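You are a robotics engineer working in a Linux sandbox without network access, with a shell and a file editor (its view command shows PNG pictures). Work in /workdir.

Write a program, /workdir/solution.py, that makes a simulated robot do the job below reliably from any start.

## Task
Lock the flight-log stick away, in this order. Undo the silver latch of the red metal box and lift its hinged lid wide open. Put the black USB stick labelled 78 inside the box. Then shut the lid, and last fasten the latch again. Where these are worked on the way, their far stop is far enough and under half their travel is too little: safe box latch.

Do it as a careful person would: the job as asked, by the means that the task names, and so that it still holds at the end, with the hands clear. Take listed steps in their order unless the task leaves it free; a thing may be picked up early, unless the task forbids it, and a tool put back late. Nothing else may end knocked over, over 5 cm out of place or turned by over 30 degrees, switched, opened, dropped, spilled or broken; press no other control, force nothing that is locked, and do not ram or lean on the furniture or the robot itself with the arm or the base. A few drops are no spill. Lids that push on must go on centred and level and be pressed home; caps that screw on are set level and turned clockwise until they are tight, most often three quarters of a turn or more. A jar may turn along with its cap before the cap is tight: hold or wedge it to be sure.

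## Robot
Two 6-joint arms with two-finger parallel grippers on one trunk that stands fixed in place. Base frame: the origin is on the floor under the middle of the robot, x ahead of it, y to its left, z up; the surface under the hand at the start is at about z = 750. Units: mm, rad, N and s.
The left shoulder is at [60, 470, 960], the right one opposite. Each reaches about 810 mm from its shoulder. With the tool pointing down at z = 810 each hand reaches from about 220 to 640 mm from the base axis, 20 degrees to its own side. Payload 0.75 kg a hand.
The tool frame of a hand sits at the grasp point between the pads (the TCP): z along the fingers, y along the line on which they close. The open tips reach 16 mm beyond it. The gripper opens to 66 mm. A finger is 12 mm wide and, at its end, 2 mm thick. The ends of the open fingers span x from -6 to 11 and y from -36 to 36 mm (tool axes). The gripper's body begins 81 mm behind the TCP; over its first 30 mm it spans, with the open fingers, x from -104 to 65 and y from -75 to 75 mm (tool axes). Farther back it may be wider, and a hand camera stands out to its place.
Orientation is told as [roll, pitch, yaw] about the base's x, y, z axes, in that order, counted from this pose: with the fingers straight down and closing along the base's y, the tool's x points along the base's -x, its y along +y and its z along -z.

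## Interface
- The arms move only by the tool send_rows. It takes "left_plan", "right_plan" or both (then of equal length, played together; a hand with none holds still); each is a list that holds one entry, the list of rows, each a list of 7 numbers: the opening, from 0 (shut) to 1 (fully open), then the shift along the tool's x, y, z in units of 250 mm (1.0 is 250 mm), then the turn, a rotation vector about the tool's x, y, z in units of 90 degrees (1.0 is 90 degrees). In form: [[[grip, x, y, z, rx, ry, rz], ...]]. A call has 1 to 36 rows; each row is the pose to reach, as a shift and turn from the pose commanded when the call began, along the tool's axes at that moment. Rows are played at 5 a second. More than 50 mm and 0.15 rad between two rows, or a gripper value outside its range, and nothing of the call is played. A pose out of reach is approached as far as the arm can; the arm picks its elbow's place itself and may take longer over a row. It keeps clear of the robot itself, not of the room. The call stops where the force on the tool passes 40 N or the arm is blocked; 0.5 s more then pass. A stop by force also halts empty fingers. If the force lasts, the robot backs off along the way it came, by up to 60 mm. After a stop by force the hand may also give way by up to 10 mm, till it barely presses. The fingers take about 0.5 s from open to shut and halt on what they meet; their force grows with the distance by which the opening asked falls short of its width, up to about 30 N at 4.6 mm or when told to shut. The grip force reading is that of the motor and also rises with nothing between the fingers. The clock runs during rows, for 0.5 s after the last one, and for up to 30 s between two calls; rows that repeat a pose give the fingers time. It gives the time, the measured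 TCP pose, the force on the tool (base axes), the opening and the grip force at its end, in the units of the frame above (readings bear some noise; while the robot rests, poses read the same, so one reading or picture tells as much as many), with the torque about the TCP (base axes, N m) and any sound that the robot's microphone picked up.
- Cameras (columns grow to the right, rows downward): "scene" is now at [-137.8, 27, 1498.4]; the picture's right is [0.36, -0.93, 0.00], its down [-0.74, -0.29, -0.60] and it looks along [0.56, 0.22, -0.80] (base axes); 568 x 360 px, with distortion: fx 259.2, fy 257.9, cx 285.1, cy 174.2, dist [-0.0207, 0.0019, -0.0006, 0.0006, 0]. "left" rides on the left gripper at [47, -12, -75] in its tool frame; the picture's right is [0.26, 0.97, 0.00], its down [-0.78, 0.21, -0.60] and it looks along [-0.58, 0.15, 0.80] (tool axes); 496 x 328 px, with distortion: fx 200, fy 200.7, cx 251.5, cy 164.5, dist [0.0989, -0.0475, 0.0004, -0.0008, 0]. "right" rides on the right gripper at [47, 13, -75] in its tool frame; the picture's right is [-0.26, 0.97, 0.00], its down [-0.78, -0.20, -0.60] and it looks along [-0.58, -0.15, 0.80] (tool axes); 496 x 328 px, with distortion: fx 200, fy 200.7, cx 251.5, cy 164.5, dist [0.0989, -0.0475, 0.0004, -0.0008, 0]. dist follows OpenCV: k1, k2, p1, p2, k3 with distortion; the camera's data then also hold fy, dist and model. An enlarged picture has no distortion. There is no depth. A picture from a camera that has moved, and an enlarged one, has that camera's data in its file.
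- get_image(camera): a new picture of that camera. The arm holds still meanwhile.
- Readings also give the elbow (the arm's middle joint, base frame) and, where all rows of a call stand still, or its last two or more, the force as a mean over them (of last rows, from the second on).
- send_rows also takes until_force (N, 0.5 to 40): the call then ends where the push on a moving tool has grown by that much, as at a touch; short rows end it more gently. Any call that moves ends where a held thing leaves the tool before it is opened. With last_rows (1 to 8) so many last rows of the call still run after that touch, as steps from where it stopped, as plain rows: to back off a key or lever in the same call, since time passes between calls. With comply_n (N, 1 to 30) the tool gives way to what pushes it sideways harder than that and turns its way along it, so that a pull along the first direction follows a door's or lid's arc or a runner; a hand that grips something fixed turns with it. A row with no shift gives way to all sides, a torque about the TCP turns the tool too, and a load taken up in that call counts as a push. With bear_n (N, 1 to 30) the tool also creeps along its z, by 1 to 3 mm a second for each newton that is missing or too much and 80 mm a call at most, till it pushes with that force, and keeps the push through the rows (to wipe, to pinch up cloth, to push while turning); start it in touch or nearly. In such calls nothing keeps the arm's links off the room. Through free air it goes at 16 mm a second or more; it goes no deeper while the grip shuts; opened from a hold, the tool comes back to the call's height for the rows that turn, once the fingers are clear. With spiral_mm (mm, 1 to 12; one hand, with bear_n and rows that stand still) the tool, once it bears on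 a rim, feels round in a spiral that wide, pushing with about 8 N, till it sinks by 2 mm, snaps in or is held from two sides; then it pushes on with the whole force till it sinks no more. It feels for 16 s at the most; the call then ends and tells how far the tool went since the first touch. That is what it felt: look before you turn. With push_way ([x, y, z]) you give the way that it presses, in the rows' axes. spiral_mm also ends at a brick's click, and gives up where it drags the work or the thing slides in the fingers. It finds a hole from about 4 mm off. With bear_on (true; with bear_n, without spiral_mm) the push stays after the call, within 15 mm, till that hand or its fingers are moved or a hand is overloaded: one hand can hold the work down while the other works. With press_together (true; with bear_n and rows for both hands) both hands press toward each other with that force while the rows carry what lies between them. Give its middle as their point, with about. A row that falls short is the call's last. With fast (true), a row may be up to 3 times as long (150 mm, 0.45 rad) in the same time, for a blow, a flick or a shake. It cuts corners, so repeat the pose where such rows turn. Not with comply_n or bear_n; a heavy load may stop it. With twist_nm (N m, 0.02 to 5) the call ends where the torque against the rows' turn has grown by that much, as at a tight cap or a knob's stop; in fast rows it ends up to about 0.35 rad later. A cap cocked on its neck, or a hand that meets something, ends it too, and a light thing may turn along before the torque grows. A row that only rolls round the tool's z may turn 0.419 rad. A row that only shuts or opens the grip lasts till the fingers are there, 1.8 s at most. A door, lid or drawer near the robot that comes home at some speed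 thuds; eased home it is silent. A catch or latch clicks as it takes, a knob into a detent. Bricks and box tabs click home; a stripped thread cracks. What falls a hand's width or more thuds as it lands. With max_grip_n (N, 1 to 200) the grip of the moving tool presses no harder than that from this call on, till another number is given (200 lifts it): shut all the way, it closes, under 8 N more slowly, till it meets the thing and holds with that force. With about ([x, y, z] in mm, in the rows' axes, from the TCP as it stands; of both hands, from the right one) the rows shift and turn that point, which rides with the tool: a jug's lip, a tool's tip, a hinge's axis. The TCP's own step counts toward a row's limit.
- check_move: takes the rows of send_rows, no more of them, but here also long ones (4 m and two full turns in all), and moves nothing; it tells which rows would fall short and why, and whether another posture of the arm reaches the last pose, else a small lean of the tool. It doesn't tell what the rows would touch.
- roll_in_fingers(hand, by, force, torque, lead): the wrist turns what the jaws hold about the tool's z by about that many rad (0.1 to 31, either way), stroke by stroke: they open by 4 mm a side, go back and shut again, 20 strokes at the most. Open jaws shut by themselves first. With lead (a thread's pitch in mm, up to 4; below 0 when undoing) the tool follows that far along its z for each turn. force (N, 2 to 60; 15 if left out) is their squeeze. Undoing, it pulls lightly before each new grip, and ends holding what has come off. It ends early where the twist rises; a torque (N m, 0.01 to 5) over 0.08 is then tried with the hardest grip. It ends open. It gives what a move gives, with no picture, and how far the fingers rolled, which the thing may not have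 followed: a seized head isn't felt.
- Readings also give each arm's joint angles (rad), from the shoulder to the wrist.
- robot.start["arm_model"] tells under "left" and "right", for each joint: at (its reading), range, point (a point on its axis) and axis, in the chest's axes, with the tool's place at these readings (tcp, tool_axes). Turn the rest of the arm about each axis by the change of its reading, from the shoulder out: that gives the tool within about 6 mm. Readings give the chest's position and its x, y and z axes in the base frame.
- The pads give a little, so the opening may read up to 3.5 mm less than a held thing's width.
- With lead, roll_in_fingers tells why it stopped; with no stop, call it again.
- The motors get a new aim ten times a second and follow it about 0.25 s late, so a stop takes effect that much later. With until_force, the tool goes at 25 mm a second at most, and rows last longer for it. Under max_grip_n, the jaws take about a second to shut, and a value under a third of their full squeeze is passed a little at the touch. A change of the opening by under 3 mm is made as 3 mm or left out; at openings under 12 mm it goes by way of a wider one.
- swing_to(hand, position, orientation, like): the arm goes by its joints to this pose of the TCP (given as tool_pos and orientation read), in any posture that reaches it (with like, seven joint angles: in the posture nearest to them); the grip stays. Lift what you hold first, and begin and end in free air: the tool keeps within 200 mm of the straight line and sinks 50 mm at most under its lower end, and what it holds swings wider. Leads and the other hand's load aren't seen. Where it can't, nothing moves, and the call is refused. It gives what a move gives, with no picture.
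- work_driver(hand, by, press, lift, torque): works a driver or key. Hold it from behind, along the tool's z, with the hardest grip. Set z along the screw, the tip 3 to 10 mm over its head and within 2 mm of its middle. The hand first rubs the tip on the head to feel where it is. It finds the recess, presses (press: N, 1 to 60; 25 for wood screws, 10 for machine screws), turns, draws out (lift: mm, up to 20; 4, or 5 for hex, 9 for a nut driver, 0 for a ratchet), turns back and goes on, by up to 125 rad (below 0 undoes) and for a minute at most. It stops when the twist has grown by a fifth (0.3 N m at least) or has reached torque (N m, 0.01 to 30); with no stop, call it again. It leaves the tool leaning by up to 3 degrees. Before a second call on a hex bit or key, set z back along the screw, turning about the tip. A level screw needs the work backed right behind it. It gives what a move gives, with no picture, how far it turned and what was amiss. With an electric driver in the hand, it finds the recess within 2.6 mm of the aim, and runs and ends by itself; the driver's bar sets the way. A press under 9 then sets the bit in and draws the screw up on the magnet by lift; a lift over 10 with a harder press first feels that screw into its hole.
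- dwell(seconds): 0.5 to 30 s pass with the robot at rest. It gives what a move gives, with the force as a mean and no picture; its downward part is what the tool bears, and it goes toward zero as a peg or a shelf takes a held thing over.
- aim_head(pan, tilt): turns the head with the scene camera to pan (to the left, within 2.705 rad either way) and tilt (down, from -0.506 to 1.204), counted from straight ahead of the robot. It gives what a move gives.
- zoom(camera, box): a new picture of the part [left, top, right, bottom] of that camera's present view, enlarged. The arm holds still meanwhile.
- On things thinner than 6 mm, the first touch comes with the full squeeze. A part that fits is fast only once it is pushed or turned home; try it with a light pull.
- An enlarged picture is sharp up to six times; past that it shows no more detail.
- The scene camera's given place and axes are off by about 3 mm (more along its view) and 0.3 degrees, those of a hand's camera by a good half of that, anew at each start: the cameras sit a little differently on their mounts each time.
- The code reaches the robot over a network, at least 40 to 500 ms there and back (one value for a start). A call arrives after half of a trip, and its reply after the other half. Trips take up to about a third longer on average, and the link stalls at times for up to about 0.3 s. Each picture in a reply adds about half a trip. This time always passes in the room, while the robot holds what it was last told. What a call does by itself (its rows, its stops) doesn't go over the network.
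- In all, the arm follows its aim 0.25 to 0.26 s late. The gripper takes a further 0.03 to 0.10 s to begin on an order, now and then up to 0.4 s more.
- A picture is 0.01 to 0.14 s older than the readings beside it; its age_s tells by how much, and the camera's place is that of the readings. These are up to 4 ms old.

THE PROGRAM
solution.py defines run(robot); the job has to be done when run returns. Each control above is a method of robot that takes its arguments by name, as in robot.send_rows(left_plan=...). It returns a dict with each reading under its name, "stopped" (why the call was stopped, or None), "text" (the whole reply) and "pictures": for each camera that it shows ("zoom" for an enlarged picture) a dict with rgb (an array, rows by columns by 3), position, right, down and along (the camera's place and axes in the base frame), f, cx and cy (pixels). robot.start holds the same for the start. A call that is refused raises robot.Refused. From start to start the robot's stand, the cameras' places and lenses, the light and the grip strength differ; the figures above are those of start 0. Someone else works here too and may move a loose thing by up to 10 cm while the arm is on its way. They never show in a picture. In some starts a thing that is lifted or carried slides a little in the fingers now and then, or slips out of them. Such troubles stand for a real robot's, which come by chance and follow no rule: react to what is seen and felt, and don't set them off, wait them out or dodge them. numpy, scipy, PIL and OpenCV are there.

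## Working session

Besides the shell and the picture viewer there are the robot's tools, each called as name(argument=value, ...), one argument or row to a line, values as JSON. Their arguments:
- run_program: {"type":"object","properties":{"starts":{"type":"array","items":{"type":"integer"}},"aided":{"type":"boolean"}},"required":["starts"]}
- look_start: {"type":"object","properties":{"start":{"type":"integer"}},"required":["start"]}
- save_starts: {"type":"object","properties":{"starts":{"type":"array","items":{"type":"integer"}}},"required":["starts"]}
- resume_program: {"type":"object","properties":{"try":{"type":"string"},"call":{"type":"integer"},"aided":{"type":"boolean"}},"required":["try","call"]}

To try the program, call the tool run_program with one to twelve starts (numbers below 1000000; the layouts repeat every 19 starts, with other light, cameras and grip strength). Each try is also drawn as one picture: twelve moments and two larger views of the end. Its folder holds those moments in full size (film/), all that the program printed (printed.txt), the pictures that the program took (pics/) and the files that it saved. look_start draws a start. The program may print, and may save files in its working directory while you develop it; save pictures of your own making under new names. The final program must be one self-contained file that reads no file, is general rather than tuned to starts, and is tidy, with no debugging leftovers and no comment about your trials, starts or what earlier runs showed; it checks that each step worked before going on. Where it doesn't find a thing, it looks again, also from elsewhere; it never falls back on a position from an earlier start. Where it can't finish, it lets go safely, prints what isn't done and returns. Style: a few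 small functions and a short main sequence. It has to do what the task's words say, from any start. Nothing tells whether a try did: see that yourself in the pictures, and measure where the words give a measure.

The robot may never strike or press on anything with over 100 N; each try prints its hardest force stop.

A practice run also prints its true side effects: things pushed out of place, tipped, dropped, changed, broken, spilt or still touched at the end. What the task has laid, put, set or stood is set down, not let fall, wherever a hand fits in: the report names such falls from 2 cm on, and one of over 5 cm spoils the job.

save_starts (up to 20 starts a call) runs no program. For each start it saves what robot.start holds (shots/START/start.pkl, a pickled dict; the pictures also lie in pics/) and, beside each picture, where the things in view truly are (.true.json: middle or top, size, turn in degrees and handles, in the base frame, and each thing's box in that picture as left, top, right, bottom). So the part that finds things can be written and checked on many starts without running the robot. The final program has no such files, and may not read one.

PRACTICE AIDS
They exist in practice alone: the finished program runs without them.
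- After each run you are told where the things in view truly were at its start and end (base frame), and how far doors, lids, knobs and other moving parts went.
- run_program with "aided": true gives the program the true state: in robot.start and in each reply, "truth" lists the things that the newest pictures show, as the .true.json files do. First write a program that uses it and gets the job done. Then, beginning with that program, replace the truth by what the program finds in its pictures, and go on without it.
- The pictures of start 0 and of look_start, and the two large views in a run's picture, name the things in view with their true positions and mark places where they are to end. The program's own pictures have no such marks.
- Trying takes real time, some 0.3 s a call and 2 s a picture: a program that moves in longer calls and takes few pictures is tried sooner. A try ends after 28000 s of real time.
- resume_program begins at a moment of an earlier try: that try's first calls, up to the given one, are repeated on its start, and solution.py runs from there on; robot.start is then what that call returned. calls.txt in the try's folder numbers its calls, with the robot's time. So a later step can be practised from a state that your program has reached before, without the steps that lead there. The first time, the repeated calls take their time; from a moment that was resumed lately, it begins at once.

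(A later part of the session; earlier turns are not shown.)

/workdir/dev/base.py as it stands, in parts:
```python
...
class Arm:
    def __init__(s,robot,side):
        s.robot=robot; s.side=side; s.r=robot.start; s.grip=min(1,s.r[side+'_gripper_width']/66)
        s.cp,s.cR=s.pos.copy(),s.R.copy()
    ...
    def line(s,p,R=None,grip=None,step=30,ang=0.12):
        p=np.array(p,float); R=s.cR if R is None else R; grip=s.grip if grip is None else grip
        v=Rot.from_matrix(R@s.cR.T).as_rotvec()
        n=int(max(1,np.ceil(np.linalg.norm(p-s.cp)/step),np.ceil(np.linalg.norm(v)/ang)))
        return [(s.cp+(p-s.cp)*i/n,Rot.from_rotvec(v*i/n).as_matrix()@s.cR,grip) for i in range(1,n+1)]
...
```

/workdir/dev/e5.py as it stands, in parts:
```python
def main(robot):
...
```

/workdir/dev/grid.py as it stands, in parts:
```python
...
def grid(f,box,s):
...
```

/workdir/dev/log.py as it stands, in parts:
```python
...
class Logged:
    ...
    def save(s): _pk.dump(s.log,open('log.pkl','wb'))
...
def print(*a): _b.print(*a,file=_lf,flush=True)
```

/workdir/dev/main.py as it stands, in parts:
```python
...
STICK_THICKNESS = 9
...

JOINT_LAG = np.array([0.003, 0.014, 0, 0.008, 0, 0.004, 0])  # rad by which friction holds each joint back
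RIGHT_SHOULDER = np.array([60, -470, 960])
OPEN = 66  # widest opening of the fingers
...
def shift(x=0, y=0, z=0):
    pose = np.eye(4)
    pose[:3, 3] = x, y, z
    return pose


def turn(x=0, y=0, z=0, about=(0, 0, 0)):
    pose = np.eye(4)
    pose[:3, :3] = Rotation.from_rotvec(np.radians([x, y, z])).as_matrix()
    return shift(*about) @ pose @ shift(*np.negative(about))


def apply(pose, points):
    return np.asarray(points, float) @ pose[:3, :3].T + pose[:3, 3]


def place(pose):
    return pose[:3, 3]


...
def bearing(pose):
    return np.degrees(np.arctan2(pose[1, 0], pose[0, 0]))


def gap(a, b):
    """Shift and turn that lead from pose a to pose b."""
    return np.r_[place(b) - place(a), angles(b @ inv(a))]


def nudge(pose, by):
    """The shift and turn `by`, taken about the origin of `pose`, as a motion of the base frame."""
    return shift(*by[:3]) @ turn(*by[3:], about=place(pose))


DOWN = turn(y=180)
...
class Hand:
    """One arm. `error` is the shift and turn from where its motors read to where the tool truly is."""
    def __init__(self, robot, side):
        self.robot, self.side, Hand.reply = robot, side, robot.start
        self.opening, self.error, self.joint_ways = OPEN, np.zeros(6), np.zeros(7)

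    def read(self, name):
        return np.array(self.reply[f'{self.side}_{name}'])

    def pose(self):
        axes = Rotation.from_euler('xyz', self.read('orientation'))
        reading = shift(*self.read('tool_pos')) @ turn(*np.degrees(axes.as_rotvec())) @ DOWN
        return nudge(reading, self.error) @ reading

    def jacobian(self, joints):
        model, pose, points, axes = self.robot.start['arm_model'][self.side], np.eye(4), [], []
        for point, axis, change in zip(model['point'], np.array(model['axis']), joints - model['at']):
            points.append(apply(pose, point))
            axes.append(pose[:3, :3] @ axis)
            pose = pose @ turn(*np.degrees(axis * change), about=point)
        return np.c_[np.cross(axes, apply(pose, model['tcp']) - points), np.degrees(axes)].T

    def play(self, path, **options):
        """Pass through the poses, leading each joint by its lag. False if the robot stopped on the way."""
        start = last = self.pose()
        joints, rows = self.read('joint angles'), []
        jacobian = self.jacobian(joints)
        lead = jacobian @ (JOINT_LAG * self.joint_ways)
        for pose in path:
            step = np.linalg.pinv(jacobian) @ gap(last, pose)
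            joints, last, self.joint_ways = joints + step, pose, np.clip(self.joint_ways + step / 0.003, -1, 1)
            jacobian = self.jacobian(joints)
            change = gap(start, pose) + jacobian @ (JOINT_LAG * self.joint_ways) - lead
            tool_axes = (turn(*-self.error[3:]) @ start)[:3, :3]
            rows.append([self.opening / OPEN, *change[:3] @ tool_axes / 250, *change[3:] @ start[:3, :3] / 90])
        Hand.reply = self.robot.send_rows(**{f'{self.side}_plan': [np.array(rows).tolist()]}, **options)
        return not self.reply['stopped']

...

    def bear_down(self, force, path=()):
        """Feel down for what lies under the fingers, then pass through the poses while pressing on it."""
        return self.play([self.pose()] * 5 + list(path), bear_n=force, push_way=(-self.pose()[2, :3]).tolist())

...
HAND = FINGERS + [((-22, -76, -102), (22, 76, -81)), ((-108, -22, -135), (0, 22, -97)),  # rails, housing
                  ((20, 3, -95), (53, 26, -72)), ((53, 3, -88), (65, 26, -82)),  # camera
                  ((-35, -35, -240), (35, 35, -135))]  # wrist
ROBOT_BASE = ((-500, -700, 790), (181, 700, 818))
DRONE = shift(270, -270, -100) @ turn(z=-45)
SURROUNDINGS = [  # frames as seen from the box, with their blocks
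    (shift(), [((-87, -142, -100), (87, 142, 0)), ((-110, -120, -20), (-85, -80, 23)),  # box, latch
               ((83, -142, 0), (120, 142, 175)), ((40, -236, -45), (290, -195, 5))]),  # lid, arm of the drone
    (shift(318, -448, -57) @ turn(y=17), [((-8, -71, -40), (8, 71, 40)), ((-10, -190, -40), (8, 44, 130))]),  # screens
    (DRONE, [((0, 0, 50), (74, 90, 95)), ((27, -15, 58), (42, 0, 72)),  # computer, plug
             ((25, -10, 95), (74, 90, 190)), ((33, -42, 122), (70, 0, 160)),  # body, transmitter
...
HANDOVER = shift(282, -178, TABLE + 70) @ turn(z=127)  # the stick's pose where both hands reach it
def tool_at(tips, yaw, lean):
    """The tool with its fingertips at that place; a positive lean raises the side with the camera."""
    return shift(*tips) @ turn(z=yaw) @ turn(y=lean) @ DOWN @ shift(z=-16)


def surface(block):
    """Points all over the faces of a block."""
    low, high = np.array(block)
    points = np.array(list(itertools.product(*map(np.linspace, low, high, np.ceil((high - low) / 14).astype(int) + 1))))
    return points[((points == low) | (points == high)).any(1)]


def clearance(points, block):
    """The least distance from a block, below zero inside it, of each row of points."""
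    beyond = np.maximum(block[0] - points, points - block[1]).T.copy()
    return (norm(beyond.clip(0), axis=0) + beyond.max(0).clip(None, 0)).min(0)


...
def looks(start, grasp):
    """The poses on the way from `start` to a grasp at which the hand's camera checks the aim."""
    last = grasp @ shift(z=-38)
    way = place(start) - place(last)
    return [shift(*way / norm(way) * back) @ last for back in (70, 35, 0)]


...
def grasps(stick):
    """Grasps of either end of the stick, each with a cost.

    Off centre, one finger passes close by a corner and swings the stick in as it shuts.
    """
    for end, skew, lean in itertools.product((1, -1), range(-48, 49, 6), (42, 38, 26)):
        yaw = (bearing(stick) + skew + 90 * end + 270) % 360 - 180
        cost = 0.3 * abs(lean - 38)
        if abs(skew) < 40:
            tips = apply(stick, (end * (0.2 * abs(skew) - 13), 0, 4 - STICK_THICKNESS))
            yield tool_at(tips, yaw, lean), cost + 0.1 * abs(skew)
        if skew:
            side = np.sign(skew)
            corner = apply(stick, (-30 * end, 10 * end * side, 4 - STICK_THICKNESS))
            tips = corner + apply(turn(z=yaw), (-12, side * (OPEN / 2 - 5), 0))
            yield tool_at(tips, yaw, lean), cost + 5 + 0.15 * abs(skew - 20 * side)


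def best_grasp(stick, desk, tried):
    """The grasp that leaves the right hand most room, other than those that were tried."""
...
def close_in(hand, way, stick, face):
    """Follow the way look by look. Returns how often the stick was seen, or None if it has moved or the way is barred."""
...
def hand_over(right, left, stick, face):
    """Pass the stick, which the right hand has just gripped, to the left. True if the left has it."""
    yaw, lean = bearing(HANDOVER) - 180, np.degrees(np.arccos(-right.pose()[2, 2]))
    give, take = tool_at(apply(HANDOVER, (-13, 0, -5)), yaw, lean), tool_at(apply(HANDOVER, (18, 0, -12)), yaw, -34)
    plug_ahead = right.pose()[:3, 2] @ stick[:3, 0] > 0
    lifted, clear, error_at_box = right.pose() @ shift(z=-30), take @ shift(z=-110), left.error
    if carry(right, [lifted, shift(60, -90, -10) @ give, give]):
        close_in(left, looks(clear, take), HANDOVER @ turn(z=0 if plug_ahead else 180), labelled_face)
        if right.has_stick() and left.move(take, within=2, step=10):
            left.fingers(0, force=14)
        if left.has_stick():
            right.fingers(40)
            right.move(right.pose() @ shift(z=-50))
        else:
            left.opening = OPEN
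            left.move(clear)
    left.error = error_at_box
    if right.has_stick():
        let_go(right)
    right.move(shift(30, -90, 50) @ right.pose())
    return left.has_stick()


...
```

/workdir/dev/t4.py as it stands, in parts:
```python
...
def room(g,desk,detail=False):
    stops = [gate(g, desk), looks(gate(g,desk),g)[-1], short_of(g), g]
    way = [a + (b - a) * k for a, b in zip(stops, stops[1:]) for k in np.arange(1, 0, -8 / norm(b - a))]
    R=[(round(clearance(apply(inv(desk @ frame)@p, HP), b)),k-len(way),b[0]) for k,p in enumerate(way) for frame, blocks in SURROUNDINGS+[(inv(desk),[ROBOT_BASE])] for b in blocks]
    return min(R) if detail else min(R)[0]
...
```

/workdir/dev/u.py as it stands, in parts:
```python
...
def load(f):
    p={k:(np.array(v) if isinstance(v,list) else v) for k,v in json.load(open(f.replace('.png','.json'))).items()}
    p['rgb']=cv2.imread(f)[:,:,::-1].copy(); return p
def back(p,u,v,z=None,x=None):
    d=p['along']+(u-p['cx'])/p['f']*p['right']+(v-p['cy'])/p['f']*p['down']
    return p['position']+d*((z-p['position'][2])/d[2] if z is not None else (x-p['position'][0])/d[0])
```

View /tmp/m.png

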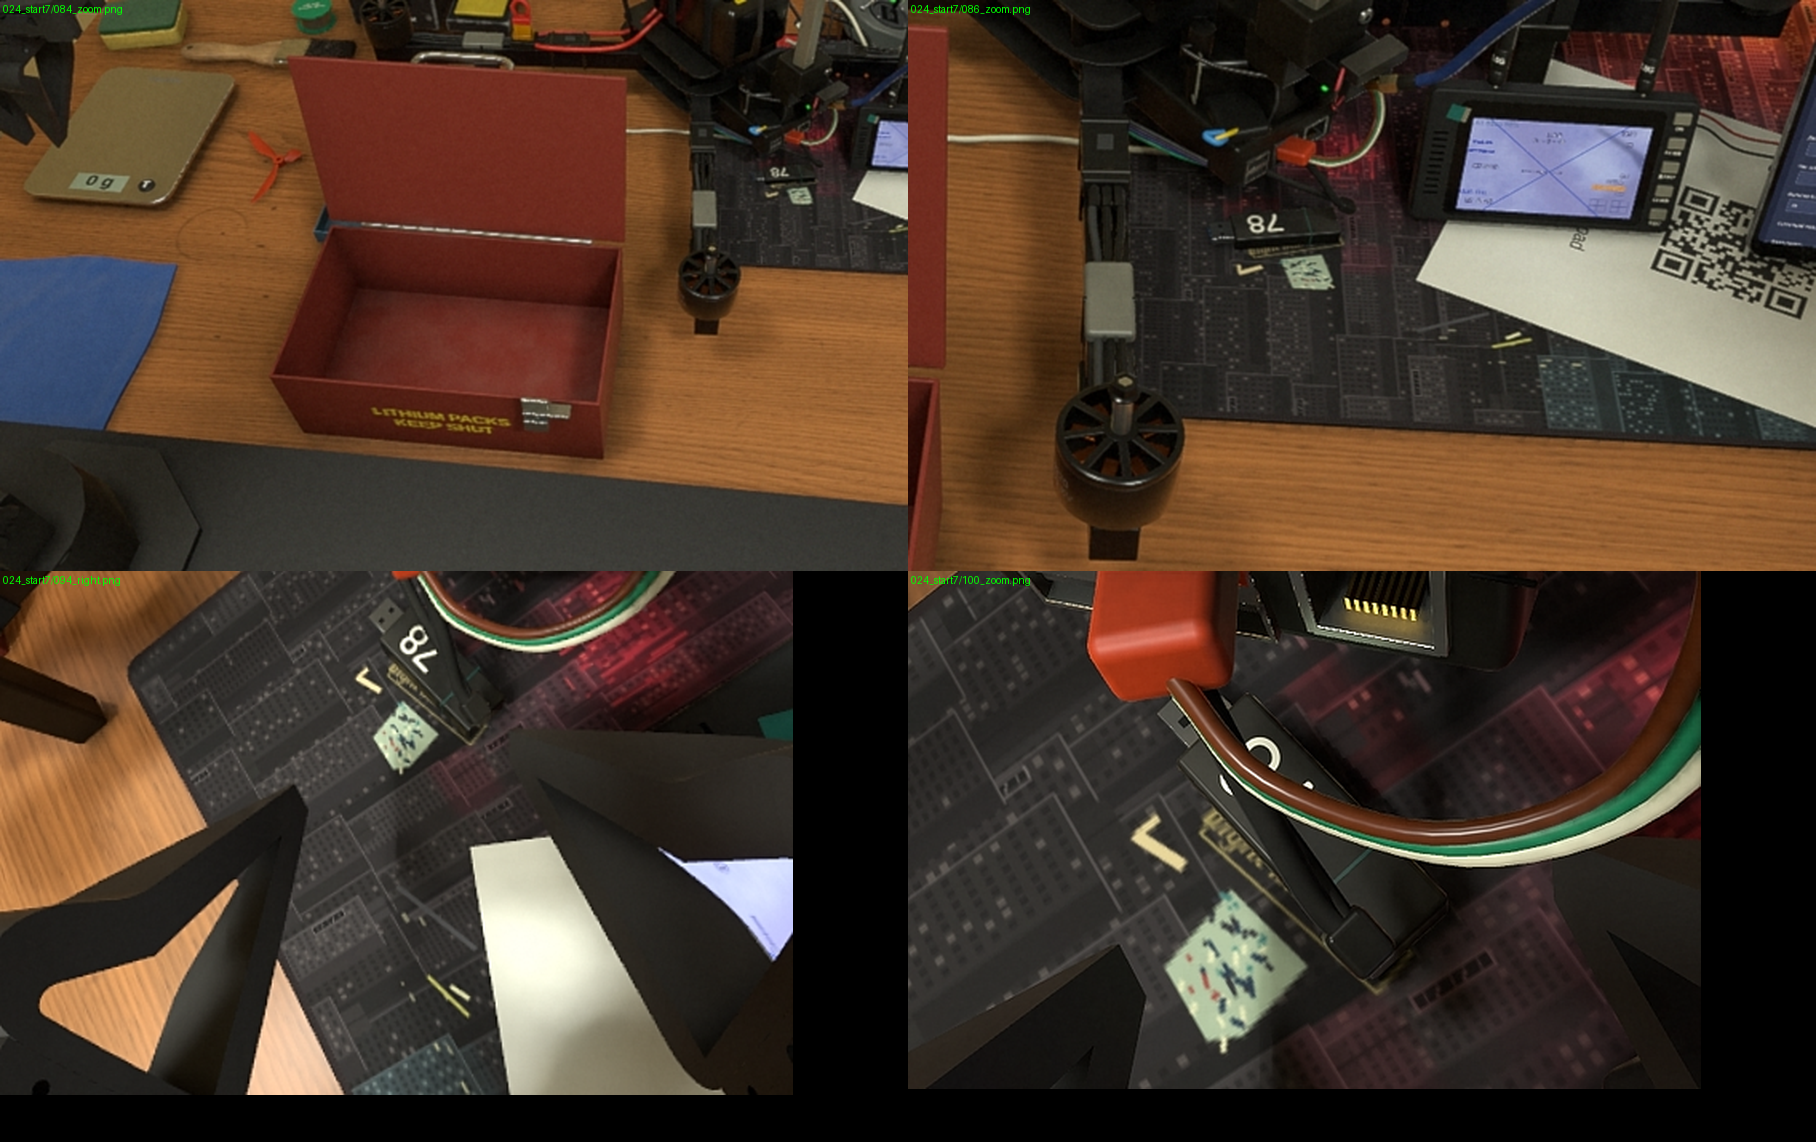

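```bash
cd /workdir
cat > dev/cal.py <<'E'
"""model room at the measured right-hand poses of a run"""
import sys,re,pickle; sys.path.insert(0,'/workdir/dev')
from main import *
np.set_printoptions(suppress=True,linewidth=200,precision=0)
NAMES=['f0','f12','f24','f36','f48','f60','f72','rails','housing','cam','cam2','wrist']
ON=['box','latch','lid','darm','recv','phone','comp','plug','body','trans','motor','shaft','stalk','ball']
HP=[surface(b) for b in HAND]
for r in sys.argv[2:]:
    L=pickle.load(open('runs/%s/log.pkl'%r,'rb')); err=np.zeros(6); errs={}; line={}
    for l in open('runs/%s/log.txt'%r):
        m=re.match(r'\s*(\d+)\s+true_up \[(.*?)\]',l)
        if m: errs[int(m[1])]=np.array(m[2].split(),float)
        m=re.match(r'\s*(\d+) r .*( e \[.*?\]).*(F \[.*?\]).*',l)
        if m: line[int(m[1])]=m[2]+m[3]+(' STOP' if 'stopped' in l else '')
    desk=None; dd=np.zeros(2); d0=None; side='right'
    for i,(n,kw,rep) in enumerate(L):
        for t in rep.get('truth',[]):
            if t['name']=='heavy drone':
                if d0 is None: d0=np.array(t['centre'][:2])
                dd=np.array(t['centre'][:2])-d0
        if 'camera' in kw: side=kw['camera']
        if i in errs and side=='right': err=errs[i]
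        if i in line:
            rd=shift(*rep['right_tool_pos'])@turn(*np.degrees(Rotation.from_euler('xyz',rep['right_orientation']).as_rotvec()))@DOWN
            P=nudge(rd,err)@rd; desk=shift(*eval(sys.argv[1]),850)
            R=[]; k=0
            for j,(fr,bl) in enumerate(SURROUNDINGS):
                for b in bl:
                    F=(shift(*dd) if j>=2 else np.eye(4))@desk@fr
                    R+=[min((round(clearance(apply(inv(F)@P,h),b)),ON[k],nm) for h,nm in zip(HP,NAMES))]; k+=1
            R.sort()
            if R[0][0]<9: print(i,apply(inv(desk@DRONE)@P,(0,0,16)),'h%.0f l%.0f'%(bearing(P@DOWN)+180,np.degrees(np.arccos(-P[2,2]))),'dd',dd,' '.join('%d:%s/%s'%x for x in R[:3]),line[i])
E
python3 dev/cal.py 320,220 024_start7 025_start13 023_start13
```

```text
14 [ 54. -42.  34.] h72 l42 dd [0. 1.] -5:phone/rails -2:recv/f36 7:stalk/cam2  e [-2.5  2.3 -0.5]F [-20  -9   6]
15 [ 58. -41.  34.] h72 l42 dd [0. 1.] -8:phone/rails -5:recv/f36 10:stalk/cam2  e [ 0.7  0.4 -0.4]F [-22  -8   5]
18 [ 58. -31.  32.] h74 l43 dd [0. 1.] -9:phone/f72 -7:recv/f60 7:trans/cam2  e [ 6.4  3.9 20.6]F [-21  -9  18]
19 [ 58. -40.  32.] h74 l42 dd [0. 1.] -9:phone/rails -6:recv/f36 9:stalk/cam2  e [ 1.2  1.4 -2.7]F [17  9  1]
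31 [ 35. -74.  53.] h60 l42 dd [0. 1.] 5:stalk/cam2 34:ball/wrist 40:recv/f0  e [0.3 0.7 7.5]F [-16  -8   5]
41 [ 50. -37.  25.] h60 l43 dd [24. 13.] 3:recv/f24 9:phone/f48 13:stalk/cam2  e [ 5.  -0.4 13.3]F [-33 -20   3]
42 [ 47. -34.  23.] h60 l43 dd [24. 14.] 4:recv/f36 8:phone/rails 13:stalk/cam2  e [ 4.6  4.1 11.3]F [-22 -13   4]
43 [ 45. -38.  15.] h60 l42 dd [24. 14.] 6:recv/f24 10:phone/rails 18:stalk/cam2  e [0.5 2.7 3.8]F [6 2 4]
44 [ 46. -40.  11.] h60 l42 dd [24. 14.] 4:recv/f24 8:phone/rails 22:stalk/cam2  e [ 0.1 -0.1 -0.3]F [2 2 3]
45 [ 41. -22.   5.] h58 l41 dd [24. 14.] 0:recv/f60 1:phone/rails 10:stalk/cam2  e [-2.2 -2.2 -0.7]F [-3 -2  1] STOP
46 [ 41. -21.   5.] h58 l42 dd [24. 14.] -1:recv/f60 1:phone/rails 10:stalk/cam2  e [0.9 0.2 0.1]F [-14  -9  12]
47 [ 44. -20.   2.] h58 l42 dd [24. 14.] -3:recv/f48 -2:phone/rails 12:stalk/cam2  e [ 2.6 -1.  -3.7]F [-1  1  1] STOP
48 [ 52. -44.   4.] h58 l42 dd [24. 14.] 0:recv/f24 5:phone/f60 30:stalk/cam2  e [ 0.4 -3.8 -3. ]F [20  9 -9]
13 [  8. -50.  55.] h50 l43 dd [0. 0.] 0:stalk/cam 20:ball/wrist 25:trans/f60  e [1.5 1.9 9.9]F [-14  -8   5]
14 [  9. -49.  47.] h50 l42 dd [0. 0.] 1:stalk/cam 24:trans/cam2 26:ball/wrist  e [2.  1.7 2.2]F [-3 -3  5]
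15 [  8. -55.  41.] h49 l41 dd [0. 0.] 2:stalk/cam2 27:trans/cam2 31:ball/wrist  e [-2.5 -1.2 -4.4]F [3 3 2]
16 [  9. -51.  45.] h49 l42 dd [0. 0.] 0:stalk/cam2 24:trans/cam2 26:ball/wrist  e [0.9 0.4 0.4]F [-7 -4 -1]
19 [ 14. -34.  47.] h48 l42 dd [1. 1.] -6:stalk/cam 9:trans/cam2 16:plug/f0  e [-12.   -7.7  12.4]F [-3 -2  4] STOP
32 [ 11. -49.  57.] h50 l43 dd [1. 1.] -2:stalk/cam 21:ball/wrist 26:trans/f48  e [ 4.   0.5 11.5]F [-15  -8   4]
33 [  9. -50.  46.] h50 l42 dd [1. 1.] 0:stalk/cam2 25:trans/cam2 26:ball/wrist  e [1.5 0.9 0.6]F [-14  -8   4]
36 [ 11. -33.  26.] h49 l41 dd [11.  7.] 0:stalk/cam2 15:trans/cam2 33:plug/f12  e [-13.1  -4.5  -8.3]F [16 11 -7] STOP
49 [ 11. -54.  56.] h62 l43 dd [11.  7.] -2:stalk/cam2 25:ball/wrist 30:trans/f48  e [ 0.9  2.7 10.5]F [-15  -6   4]
50 [ 13. -57.  45.] h62 l42 dd [11.  7.] 1:stalk/cam2 31:ball/wrist 34:trans/f60  e [ 1.  -0.6  0.1]F [-16  -8   4]
53 [ 20. -27.  36.] h61 l42 dd [15.  8.] -5:stalk/cam 9:trans/cam2 21:plug/f12  e [-2.1 -0.4  1.9]F [-30 -16  11]
56 [ 18. -26.  39.] h62 l41 dd [18.  8.] -6:stalk/cam 9:trans/cam2 20:plug/f12  e [-3.7 -1.5 28.1]F [7 6 2] STOP
69 [ 11. -50.  56.] h50 l43 dd [18.  9.] 6:stalk/cam2 32:ball/wrist 42:trans/f48  e [ 2.7  0.4 10.6]F [-14  -7   5]
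70 [ 11. -51.  46.] h50 l42 dd [18.  9.] 8:stalk/cam2 35:ball/wrist 43:trans/cam2  e [ 1.9 -0.4  1.5]F [-9 -7  4]
73 [ 15. -22.  32.] h50 l42 dd [18.  9.] 1:stalk/cam 13:trans/cam2 26:plug/f12  e [-2.7  0.2 -2.6]F [-16 -10   5]
74 [ 17. -19.  34.] h50 l42 dd [18.  9.] -1:stalk/cam 11:trans/cam2 23:plug/f12  e [ 0.7  0.9 -0.2]F [-17 -10   6]
77 [ 15. -15.  27.] h50 l42 dd [21.  9.] 3:stalk/cam 9:trans/cam2 24:plug/f12  e [-0.4  2.5 16. ]F [5 4 0] STOP
78 [ 16. -24.  31.] h50 l41 dd [21.  9.] 1:stalk/cam2 16:trans/cam2 30:plug/f12  e [-3.5 -1.7 -3.3]F [16 11 -9]
91 [ 13. -56.  54.] h62 l43 dd [21.  9.] 6:stalk/cam2 32:ball/wrist 40:trans/f48  e [1.3 0.2 8.6]F [-14  -7   5]
92 [ 13. -56.  45.] h62 l42 dd [21.  9.] 8:stalk/cam2 34:ball/wrist 42:trans/f60  e [ 1.3 -0.5  0.3]F [-16  -7   5]
95 [ 20. -26.  33.] h62 l42 dd [21.  9.] -4:stalk/cam2 14:trans/cam2 24:plug/f12  e [-1.4  0.1 -0.8]F [-16 -10   5]
98 [ 18. -23.  29.] h62 l42 dd [21.  9.] -4:stalk/cam2 10:trans/cam2 23:phone/rails  e [-2.3  0.3 18.3]F [-6 -4  5] STOP
99 [ 19. -28.  28.] h62 l41 dd [21.  9.] -5:stalk/cam2 15:trans/cam2 24:recv/f48  e [-3.5 -1.2 -6.3]F [ 19  11 -10]
7 [ 27. -52.  61.] h49 l42 dd [0. 0.] -6:stalk/cam 13:ball/wrist 25:trans/f48  e [-0.5 -3.4 -8.1]F [-14  -8   4]
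8 [ 24. -49.  64.] h49 l41 dd [0. 0.] -5:stalk/cam 7:ball/wrist 20:trans/f48  e [-0.   0.7 -5.2]F [-2  0 -6]
9 [ 23. -51.  62.] h50 l41 dd [0. 0.] -7:stalk/cam 9:ball/wrist 23:trans/f48  e [-2.8 -0.  -7.3]F [18 10 -7]
10 [ 24. -51.  67.] h49 l41 dd [0. 0.] -5:stalk/cam 5:ball/wrist 22:trans/f48  e [-1.6 -0.9 -2.6]F [ 2  2 -9]
13 [ 26. -47.  72.] h50 l42 dd [0. 0.] -5:stalk/cam 3:ball/wrist 17:trans/f36  e [1.9 0.6 3. ]F [ 7  5 -8]
20 [ 26. -56.  62.] h62 l42 dd [0. 0.] -6:stalk/cam 13:ball/wrist 20:trans/f48  e [-3.2  2.5 -7. ]F [-15  -6   4]
21 [ 27. -56.  61.] h62 l41 dd [0. 0.] -7:stalk/cam 9:ball/wrist 19:trans/f48  e [-2.4  1.3 -7.7]F [-6  2 -8]
22 [ 27. -56.  63.] h62 l42 dd [0. 0.] -7:stalk/cam 10:ball/wrist 20:trans/f48  e [-3.1  1.5 -6.3]F [19 15 -8]
23 [ 27. -56.  66.] h62 l42 dd [0. 0.] -7:stalk/cam 9:ball/wrist 18:trans/f48  e [-2.4  1.5 -3.3]F [ 10  12 -11]
26 [ 29. -55.  69.] h62 l42 dd [0. 0.] -5:stalk/cam 6:ball/wrist 17:trans/f48  e [-0.1  0.7  0.2]F [ -3   5 -12]
33 [ 42. -64.  56.] h75 l41 dd [17. 12.] 5:stalk/cam2 22:phone/rails 26:recv/f12  e [ -4.1  -5.5 -12.8]F [-32 -18   4]
34 [ 43. -59.  60.] h72 l41 dd [24. 17.] 5:stalk/cam2 19:phone/rails 23:recv/f24  e [ 0.5 -2.8 -8.6]F [-26 -14  -9]
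35 [ 42. -58.  61.] h72 l42 dd [24. 17.] 5:stalk/cam2 19:phone/rails 24:recv/f24  e [ 0.1 -1.9 -7.9]F [ 11   1 -10]
36 [ 42. -58.  62.] h73 l42 dd [24. 17.] 5:stalk/cam2 20:phone/rails 24:recv/f24  e [ 0.2 -1.3 -7.2]F [ 21   4 -14]
37 [ 41. -58.  63.] h73 l42 dd [24. 17.] 5:stalk/cam2 22:phone/rails 25:recv/f24  e [-0.7 -1.2 -6. ]F [ 27   8 -16]
44 [ 25. -51.  59.] h49 l42 dd [24. 17.] 7:stalk/cam2 33:ball/wrist 44:recv/f12  e [ -1.2  -1.4 -10.2]F [-14  -7   4]
45 [ 26. -51.  58.] h49 l41 dd [24. 17.] 5:stalk/cam2 29:ball/wrist 44:recv/f0  e [ -1.   -2.2 -10.6]F [ 0  0 -8]
46 [ 24. -50.  69.] h50 l42 dd [24. 17.] 0:stalk/cam2 25:ball/wrist 45:trans/f36  e [-1.1  0.3 -0.5]F [18 10 -6]
49 [ 25. -28.  63.] h50 l43 dd [24. 17.] -4:stalk/cam2 20:ball/wrist 30:trans/f48  e [ 3.1  2.  12. ]F [-16  -9   4]
50 [ 24. -31.  51.] h50 l42 dd [24. 17.] -5:stalk/cam2 24:ball/wrist 34:trans/cam2  e [0.6 0.6 0.3]F [-8 -5  5]
53 [ 22. -19.  34.] h50 l42 dd [24. 17.] -5:stalk/cam2 20:trans/cam2 31:recv/f36  e [-1.3 -0.7 -0.6]F [-14  -9   7]
56 [ 22. -13.  11.] h50 l42 dd [24. 17.] 4:stalk/cam2 16:trans/cam2 24:recv/f48  e [ 0.4  1.3 -0.4]F [-14  -8   8]
57 [ 21. -11.   7.] h49 l42 dd [27. 19.] 7:stalk/cam2 17:trans/cam2 20:recv/rails  e [-13.1 -13.7   0.8]F [11  6 -3] STOP
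58 [22. -9.  7.] h49 l43 dd [27. 19.] 7:stalk/cam2 17:trans/cam2 19:recv/rails  e [2.2 0.7 0.2]F [-9 -4  7]
59 [24. -9.  6.] h49 l43 dd [27. 19.] 8:stalk/cam2 17:trans/cam2 18:recv/rails  e [ 1.1 -1.2 -1.5]F [-5 -3  4]
60 [24. -9.  6.] h49 l43 dd [27. 19.] 8:stalk/cam2 17:trans/cam2 18:recv/rails  e [0.2 0.1 0. ]F [5 3 0]
62 [ 26. -52.  64.] h49 l42 dd [27. 19.] 8:stalk/cam2 32:ball/wrist 45:recv/f12  e [-1.6 -2.8 -4.9]F [14  9 -9]
69 [ 19. -39.  59.] h49 l42 dd [27. 19.] 0:stalk/cam2 26:ball/wrist 43:trans/f48  e [ -0.   -3.5 -10.6]F [-14  -8   4]
70 [ 16. -37.  61.] h50 l41 dd [27. 19.] -1:stalk/cam2 21:ball/wrist 39:trans/f48  e [-0.2  0.3 -8.3]F [ 4  3 -7]
71 [ 14. -38.  64.] h50 l42 dd [27. 19.] 0:stalk/cam2 21:ball/wrist 39:trans/f36  e [-2.5  0.2 -4.7]F [18 11 -8]
72 [ 16. -37.  69.] h51 l42 dd [27. 19.] -1:stalk/cam2 18:ball/wrist 36:trans/f36  e [-0.4 -0.4  0.1]F [ 6  3 -8]
75 [ 17. -17.  64.] h50 l43 dd [27. 19.] -3:stalk/cam 12:ball/wrist 21:trans/f48  e [ 3.6  0.5 13.6]F [-14 -11   3]
76 [ 15. -19.  51.] h51 l42 dd [27. 19.] 1:stalk/cam 22:ball/wrist 25:trans/cam2  e [0.9 0.8 0.3]F [2 0 4]
79 [11. -7. 33.] h51 l42 dd [27. 19.] 3:stalk/cam 12:trans/cam2 23:darm/f12  e [-2.8  0.5 -1. ]F [-16 -10   6]
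82 [13. -0. 11.] h50 l42 dd [27. 19.] 1:stalk/cam2 6:trans/cam2 22:darm/f36  e [ 1.2  0.9 -0.1]F [-14  -8   6]
83 [6. 9. 3.] h50 l42 dd [29. 20.] 4:trans/cam2 10:stalk/cam 12:darm/f48  e [-10.8  -5.1  -2.5]F [20 12 -4] STOP
84 [ 7. 10.  5.] h49 l43 dd [29. 20.] 3:trans/cam2 8:stalk/cam2 12:darm/f48  e [1.2 0.1 0.9]F [0 2 6]
85 [ 9. 10.  4.] h49 l43 dd [29. 20.] 2:trans/cam2 7:stalk/cam2 13:darm/f48  e [ 1.9 -1.1 -0.4]F [-8 -4  5]
```

```bash
cd /workdir; cat > dev/fr.py <<'E'
"""joint error (command - measured) against posture"""
import sys,glob,pickle; sys.path.insert(0,'/workdir/dev')
from main import *
np.set_printoptions(suppress=True,linewidth=200,precision=4)
class R: pass
D=[]
for ri,r in enumerate(sorted(glob.glob('runs/020*/log.pkl')+glob.glob('runs/011*/log.pkl')+glob.glob('runs/010*/log.pkl'))):
    L=pickle.load(open(r,'rb')); rb=R(); rb.start=L[0][2]
    for side in ('left','right'):
        h=Hand(rb,side); C=h.pose(); q0=h.read('joint angles'); way=np.zeros(7); ok=True
        for n,kw,rep in L[1:]:
            if side+'_plan' not in kw: continue
            row=np.array(kw[side+'_plan'][0][-1]); Hand.reply=rep; M=h.pose(); q=h.read('joint angles')
            C=C@shift(*row[1:4]*250)@turn(*row[4:]*90)
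            if 'bear_n' in kw: ok=False
            if rep['stopped']: C=M; ok=False
            J=h.jacobian(q); dq=np.linalg.pinv(J*np.array([1,1,1,5,5,5])[:,None])@(gap(M,C)*np.array([1,1,1,5,5,5]))
            mv=q-q0; q0=q
            if ok and h.opening and rep[side+'_gripper_width']>30:
                el=np.array(rep[side+'_elbow']); sh=np.array([60,470 if side=='left' else -470,960]); w=apply(M,(0,0,-200))
                D.append([ri,side=='left',*dq,*mv,*q,norm((place(M)-sh)[:2]),norm((el-sh)[:2])*np.sign(q[1]),norm((w-sh)[:2]),*gap(M,C)[:3]])
D=np.array(D); np.save('/tmp/D.npy',D); print(D.shape)
import matplotlib; matplotlib.use('Agg'); import matplotlib.pyplot as P
f,a=P.subplots(2,4,figsize=(18,9))
for s in (0,1):
  for k,j in enumerate((0,1,3,5)):
    d=D[D[:,1]==s]; a[s,k].scatter(d[:,25],d[:,2+j],c=np.clip(d[:,9+j]/0.01,-1,1),cmap='coolwarm',s=10); a[s,k].set_title('left=%d joint %d'%(s,j)); a[s,k].grid(); a[s,k].set_ylim(-.06,.06)
P.tight_layout(); P.savefig('/tmp/m.png',dpi=75)
E
python3 dev/fr.py
```

```text
(960, 29)Traceback (most recent call last):
  File "/workdir/dev/fr.py", line 23, in <module>
    import matplotlib; matplotlib.use('Agg'); import matplotlib.pyplot as P
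    ^^^^^^^^^^^^^^^^^
ModuleNotFoundError: No module named 'matplotlib'
```

```bash
cd /workdir; sed -i '/^import matplotlib/,$d' dev/fr.py; cat > dev/plot.py <<'E'
import cv2,numpy as np
def scatter(x,y,c,xr,yr,title,w=440,h=330):
    im=np.full((h,w,3),255,np.uint8)
    X=lambda v:int((v-xr[0])/(xr[1]-xr[0])*(w-1)); Y=lambda v:int((yr[1]-v)/(yr[1]-yr[0])*(h-1))
    for v in np.linspace(*yr,7): cv2.line(im,(0,Y(v)),(w,Y(v)),(220,)*3); cv2.putText(im,'%.3g'%v,(2,Y(v)-2),0,.35,(0,0,0))
    for v in np.linspace(*xr,6): cv2.line(im,(X(v),0),(X(v),h),(220,)*3); cv2.putText(im,'%.3g'%v,(X(v),h-3),0,.35,(0,0,0))
    for a,b,k in zip(x,y,c): cv2.circle(im,(X(a),Y(b)),2,(0,0,255) if k>.5 else (255,0,0) if k<-.5 else (0,170,0),-1)
    cv2.putText(im,title,(60,14),0,.5,(0,0,0)); return im
E
python3 - <<'E'
import sys; sys.path.insert(0,'/workdir/dev')
from plot import *
D=np.load('/tmp/D.npy')
cv2.imwrite('/tmp/m.png',np.vstack([np.hstack([scatter(D[D[:,1]==s,25],D[D[:,1]==s,2+j],D[D[:,1]==s,9+j]/0.004,(150,650),(-.06,.06),'left=%d joint %d'%(s,j)) for j in (0,1,3,5)]) for s in (0,1)]))
E
```

```text
(no output)
```

View /tmp/m.png

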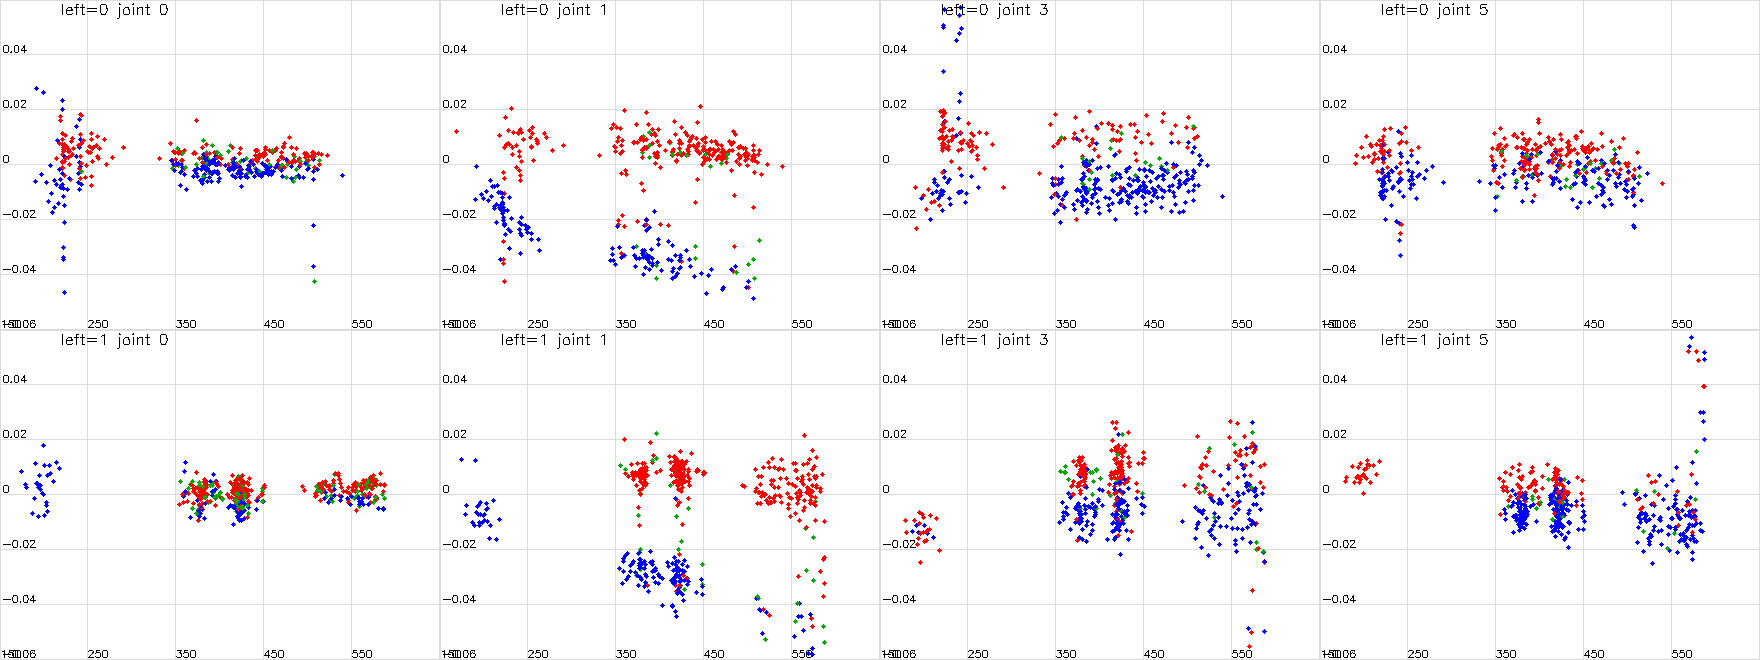

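```bash
cd /workdir; python3 - <<'E'
import numpy as np
from scipy.optimize import least_squares
np.set_printoptions(suppress=True,precision=5)
D=np.load('/tmp/D.npy')
for j in (1,3,5,0):
  for sg in (1,-1):
    d=D[(D[:,9+j]*sg>0.004)&(D[:,25]>300)]; y=d[:,2+j]
    for nm,cols in (('const',[]),('tcp',[23]),('wrist',[25]),('tcp+wrist',[23,25])):
        if j!=1 and nm not in('const','tcp'): continue
        A=np.c_[np.ones(len(d)),d[:,cols]/1000]
        r=least_squares(lambda p:A@p-y,np.zeros(A.shape[1]),loss='cauchy',f_scale=0.003)
        print(j,sg,nm,len(d),r.x,'mad %.4f'%np.median(abs(r.fun)))
E
```

```text
1 1 const 433 [0.00582] mad 0.0030
1 1 tcp 433 [ 0.01685 -0.02252] mad 0.0026
1 1 wrist 433 [ 0.02117 -0.03498] mad 0.0026
1 1 tcp+wrist 433 [ 0.02108 -0.00685 -0.02708] mad 0.0025
1 -1 const 185 [-0.03149] mad 0.0046
1 -1 tcp 185 [ 0.00139 -0.07527] mad 0.0028
1 -1 wrist 185 [ 0.0126  -0.10755] mad 0.0042
1 -1 tcp+wrist 185 [ 0.00752 -0.06769 -0.02335] mad 0.0030
3 1 const 238 [0.00872] mad 0.0044
3 1 tcp 238 [-0.00107  0.02153] mad 0.0038
3 -1 const 412 [-0.00788] mad 0.0039
3 -1 tcp 412 [-0.00492 -0.00609] mad 0.0037
5 1 const 257 [0.00355] mad 0.0032
5 1 tcp 257 [0.00143 0.00474] mad 0.0033
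5 -1 const 386 [-0.00684] mad 0.0038
5 -1 tcp 386 [-0.00217 -0.00946] mad 0.0038
0 1 const 274 [0.0022] mad 0.0019
0 1 tcp 274 [-0.00266  0.00974] mad 0.0016
0 -1 const 184 [-0.0024] mad 0.0019
0 -1 tcp 184 [-0.00564  0.00618] mad 0.0017
```

```bash
cd /workdir; cp dev/main.py dev/main_v3.py; python3 - <<'E'
s=open('dev/main.py').read()
def rep(a,b):
    global s
    assert s.count(a)==1,(s.count(a),a)
    s=s.replace(a,b)
rep("JOINT_LAG = np.array([0.003, 0.014, 0, 0.008, 0, 0.004, 0])","JOINT_LAG = np.array([0.003, 0.008, 0, 0.008, 0, 0.005, 0])")
rep("""        self.opening, self.error, self.joint_ways = OPEN, np.zeros(6), np.zeros(7)
""","""        self.opening, self.error, self.lead, self.joint_ways = OPEN, np.zeros(6), np.zeros(6), np.zeros(7)
""")
a=s.index("    def play(self, path"); b=s.index("    def bear_down")
s=s[:a]+'''    def lag(self, jacobian):
        """The shift and turn by which friction and, at the shoulder, the arm's weight hold the tool back."""
        lag, reach = JOINT_LAG * self.joint_ways, norm(jacobian[:3, 0])
        lag[1] += 0.009 + 2.5e-5 * reach * (self.joint_ways[1] - 2)
        return jacobian @ lag

    def play(self, path, **options):
        """Pass through the poses, leading each joint by its lag. False if the robot stopped on the way."""
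        start = last = self.pose()
        joints, rows = self.read('joint angles'), []
        jacobian, tool_axes = self.jacobian(joints), (turn(*-self.error[3:]) @ start)[:3, :3]
        for pose in path:
            step = np.linalg.pinv(jacobian) @ gap(last, pose)
            self.joint_ways = np.clip(self.joint_ways + np.clip(step / 0.002, -1, 1), -1, 1)
            joints, last = joints + step, pose
            jacobian = self.jacobian(joints)
            change = gap(start, pose) + self.lag(jacobian) - self.lead
            rows.append([self.opening / OPEN, *change[:3] @ tool_axes / 250, *change[3:] @ start[:3, :3] / 90])
        Hand.reply = self.robot.send_rows(**{f'{self.side}_plan': [np.array(rows).tolist()]}, **options)
        self.lead = np.zeros(6) if self.reply['stopped'] else self.lag(jacobian)
        return not self.reply['stopped']

    def move(self, goal, within=None, step=22):
        """Go straight to a pose and, given a tolerance, settle there. False if something was in the way."""
        for _ in range(4):
            start = self.pose()
            way = gap(start, goal)
            count = int(max(1, norm(way[:3]) / step, norm(way[3:]) / 5.5)) + 1
            if not self.play([nudge(start, way * k / count) @ start for k in range(1, min(count, 36) + 1)]):
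                return False
            miss = norm(gap(self.pose(), goal)[:3])
            if count <= 36 and (within is None or miss < within or miss > 20):
                break
        return within is None or miss < within + 4

'''+s[b:]
rep('''    """The poses on the way from `start` to a grasp at which the hand's camera checks the aim."""
    last = grasp @ shift(z=-38)
''','''    """The poses on the way from `start` to a grasp at which the hand's camera, held well back, checks the aim."""
    last = grasp @ shift(z=-38) @ turn(y=6, about=(0, 0, 16))
''')
rep("close_in(left, looks(clear, take), HANDOVER","close_in(left, [take @ shift(z=-back) for back in (108, 73, 38)], HANDOVER")
rep("[((-8, -71, -40), (8, 71, 40)), ((-10, -190, -40), (8, 44, 130))]),  # screens","[((-16, -79, -40), (8, 79, 48)), ((-18, -190, -40), (8, 52, 138))]),  # screens")
rep("""        if skew:
            side = np.sign(skew)
            corner = apply(stick, (-30 * end, 10 * end * side, 4 - STICK_THICKNESS))
            tips = corner + apply(turn(z=yaw), (-12, side * (OPEN / 2 - 5), 0))
            yield tool_at(tips, yaw, lean), cost + 5 + 0.15 * abs(skew - 20 * side)
""","""        side = np.sign(skew)
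        corner = apply(stick, (-30 * end, 10 * end * side, 4 - STICK_THICKNESS))
        for overlap in (12, 7) if skew else ():
            tips = corner + apply(turn(z=yaw), (-overlap, side * (OPEN / 2 - 5), 0))
            yield tool_at(tips, yaw, lean), cost + 23 - 1.5 * overlap + 0.15 * abs(skew - 20 * side)
""")
open('dev/main.py','w').write(s)
E
python3 - <<'E'
import sys; sys.path.insert(0,'/workdir/dev')
from main import *
g=tool_at((600,-100,756),225,42); l=looks(g@shift(z=-200),g)[-1]; print(np.degrees(np.arccos(-l[2,2])), apply(l,(0,0,16)))
E
cat > dev/t5.py <<'E'
import sys; sys.argv=['',0]; sys.path.insert(0,'/workdir/dev')
from t4 import *
from multiprocessing import Pool
ON=dict(zip([b[0] for f,bl in SURROUNDINGS for b in bl]+[ROBOT_BASE[0]],['box','latch','lid','darm','recv','phone','comp','plug','body','trans','motor','shaft','stalk','ball','base']))
def f(a):
    dx,dy,yaw=a; desk=D['L1']; st=shift(*(place(desk)[:2]+(224,-331)+(dx,dy)),761)@turn(z=yaw)
    p=best_grasp(st,desk,[]); r=room(p,desk,True); return '%3d/%2d %3d@%3d %-5s'%(bearing(p@DOWN)+180,round(np.degrees(np.arccos(-p[2,2]))),r[0],r[1],ON[r[2]])
if __name__=='__main__':
  with Pool(4) as P:
    for yaw in (90,102):
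      print('yaw',yaw,'dx 0 30 45 60 75 90')
      for dy in (90,60,40,20,0,-30,-60):
        print('%3d'%dy,' | '.join(P.map(f,[(dx,dy,yaw) for dx in (0,30,45,60,75,90)])))
E
nproc; time python3 dev/t5.py
```

```text
48.0 [ 582.02042201 -117.97957799  784.23950337]
2
yaw 90 dx 0 30 45 60 75 90
 90  72/42  14@ -3 darm  |  60/42  -1@ -3 darm  |  60/42  -3@ -3 comp  |  54/42  -7@ -3 comp  |  48/42 -15@ -3 comp  |  48/42 -18@ -3 comp 
 60  65/38  17@ -3 plug  |  48/42  14@ -3 plug  |  48/42   4@ -3 plug  |  48/42  -6@ -6 trans |  60/42 -11@ -5 trans |  65/42 -13@-51 phone
 40  60/38  20@-42 stalk |  60/42   4@ -3 trans |  65/42  -2@ -2 stalk |  65/42  -5@ -3 trans |  54/42  -7@ -2 trans |  48/42 -10@ -3 recv 
 20  78/42  16@ -3 stalk |  72/42   9@ -3 stalk |  65/42   4@ -3 stalk |  48/42  -2@ -2 stalk |  42/42  -5@ -3 recv  |  42/42 -12@ -2 recv 
  0  78/38  22@ -3 stalk |  65/42  18@ -3 recv  |  54/42   5@ -3 recv  |  42/42  -3@ -3 recv  |  54/38 -12@ -3 phone |  42/42 -12@ -3 phone
-30  78/38  24@ -3 phone |  72/38  14@ -3 phone |  72/38   0@ -3 phone |  42/42 -10@ -3 recv  |  54/42 -13@ -3 phone |  42/42 -13@-48 phone
-60  78/38  24@ -3 phone |  72/38  13@ -3 phone |  72/38  -1@ -3 phone |  41/38 -12@ -3 phone |  54/38 -13@ -3 phone |  42/42 -13@-48 phone
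yaw 102 dx 0 30 45 60 75 90
 90  72/42  11@ -3 darm  |  60/42  -4@ -3 comp  |  60/42  -6@ -3 comp  |  54/42 -13@ -3 comp  |  54/42 -18@ -3 comp  |  54/42 -20@ -2 comp 
 60  65/42  18@ -3 plug  |  54/42   6@ -3 plug  |  54/42  -1@ -6 trans |  60/42  -8@ -6 trans |  54/42 -13@ -5 trans |  83/42 -16@ -3 body 
 40  72/42  16@ -2 stalk |  78/42   0@ -2 stalk |  65/42  -4@ -3 trans |  60/42  -7@ -2 trans |  54/42 -10@ -3 recv  |  65/42 -13@-50 phone
 20  72/42  16@ -3 stalk |  72/42   4@ -3 stalk |  54/42   1@ -3 stalk |  54/42  -4@ -3 recv  |  54/42 -12@ -3 phone |  54/38 -13@ -6 phone
  0  78/38  19@ -3 stalk |  65/42  12@ -3 recv  |  60/38   0@ -3 recv  |  54/38 -10@ -3 recv  |  65/42 -13@-49 phone |  60/42 -13@-50 phone
-30  78/38  22@ -3 phone |  72/38   9@ -3 phone |  65/42  -3@ -3 recv  |  65/38 -13@ -6 phone |  72/38 -13@-47 phone |  65/38 -13@-49 phone
-60  78/38  22@ -3 phone |  72/38   7@ -3 phone |  72/38  -7@ -3 phone |  65/38 -13@ -6 phone |  72/38 -13@-47 phone |  72/38 -13@-47 phone
real	1m28.178s
user	2m1.664s
sys	0m51.118s
```

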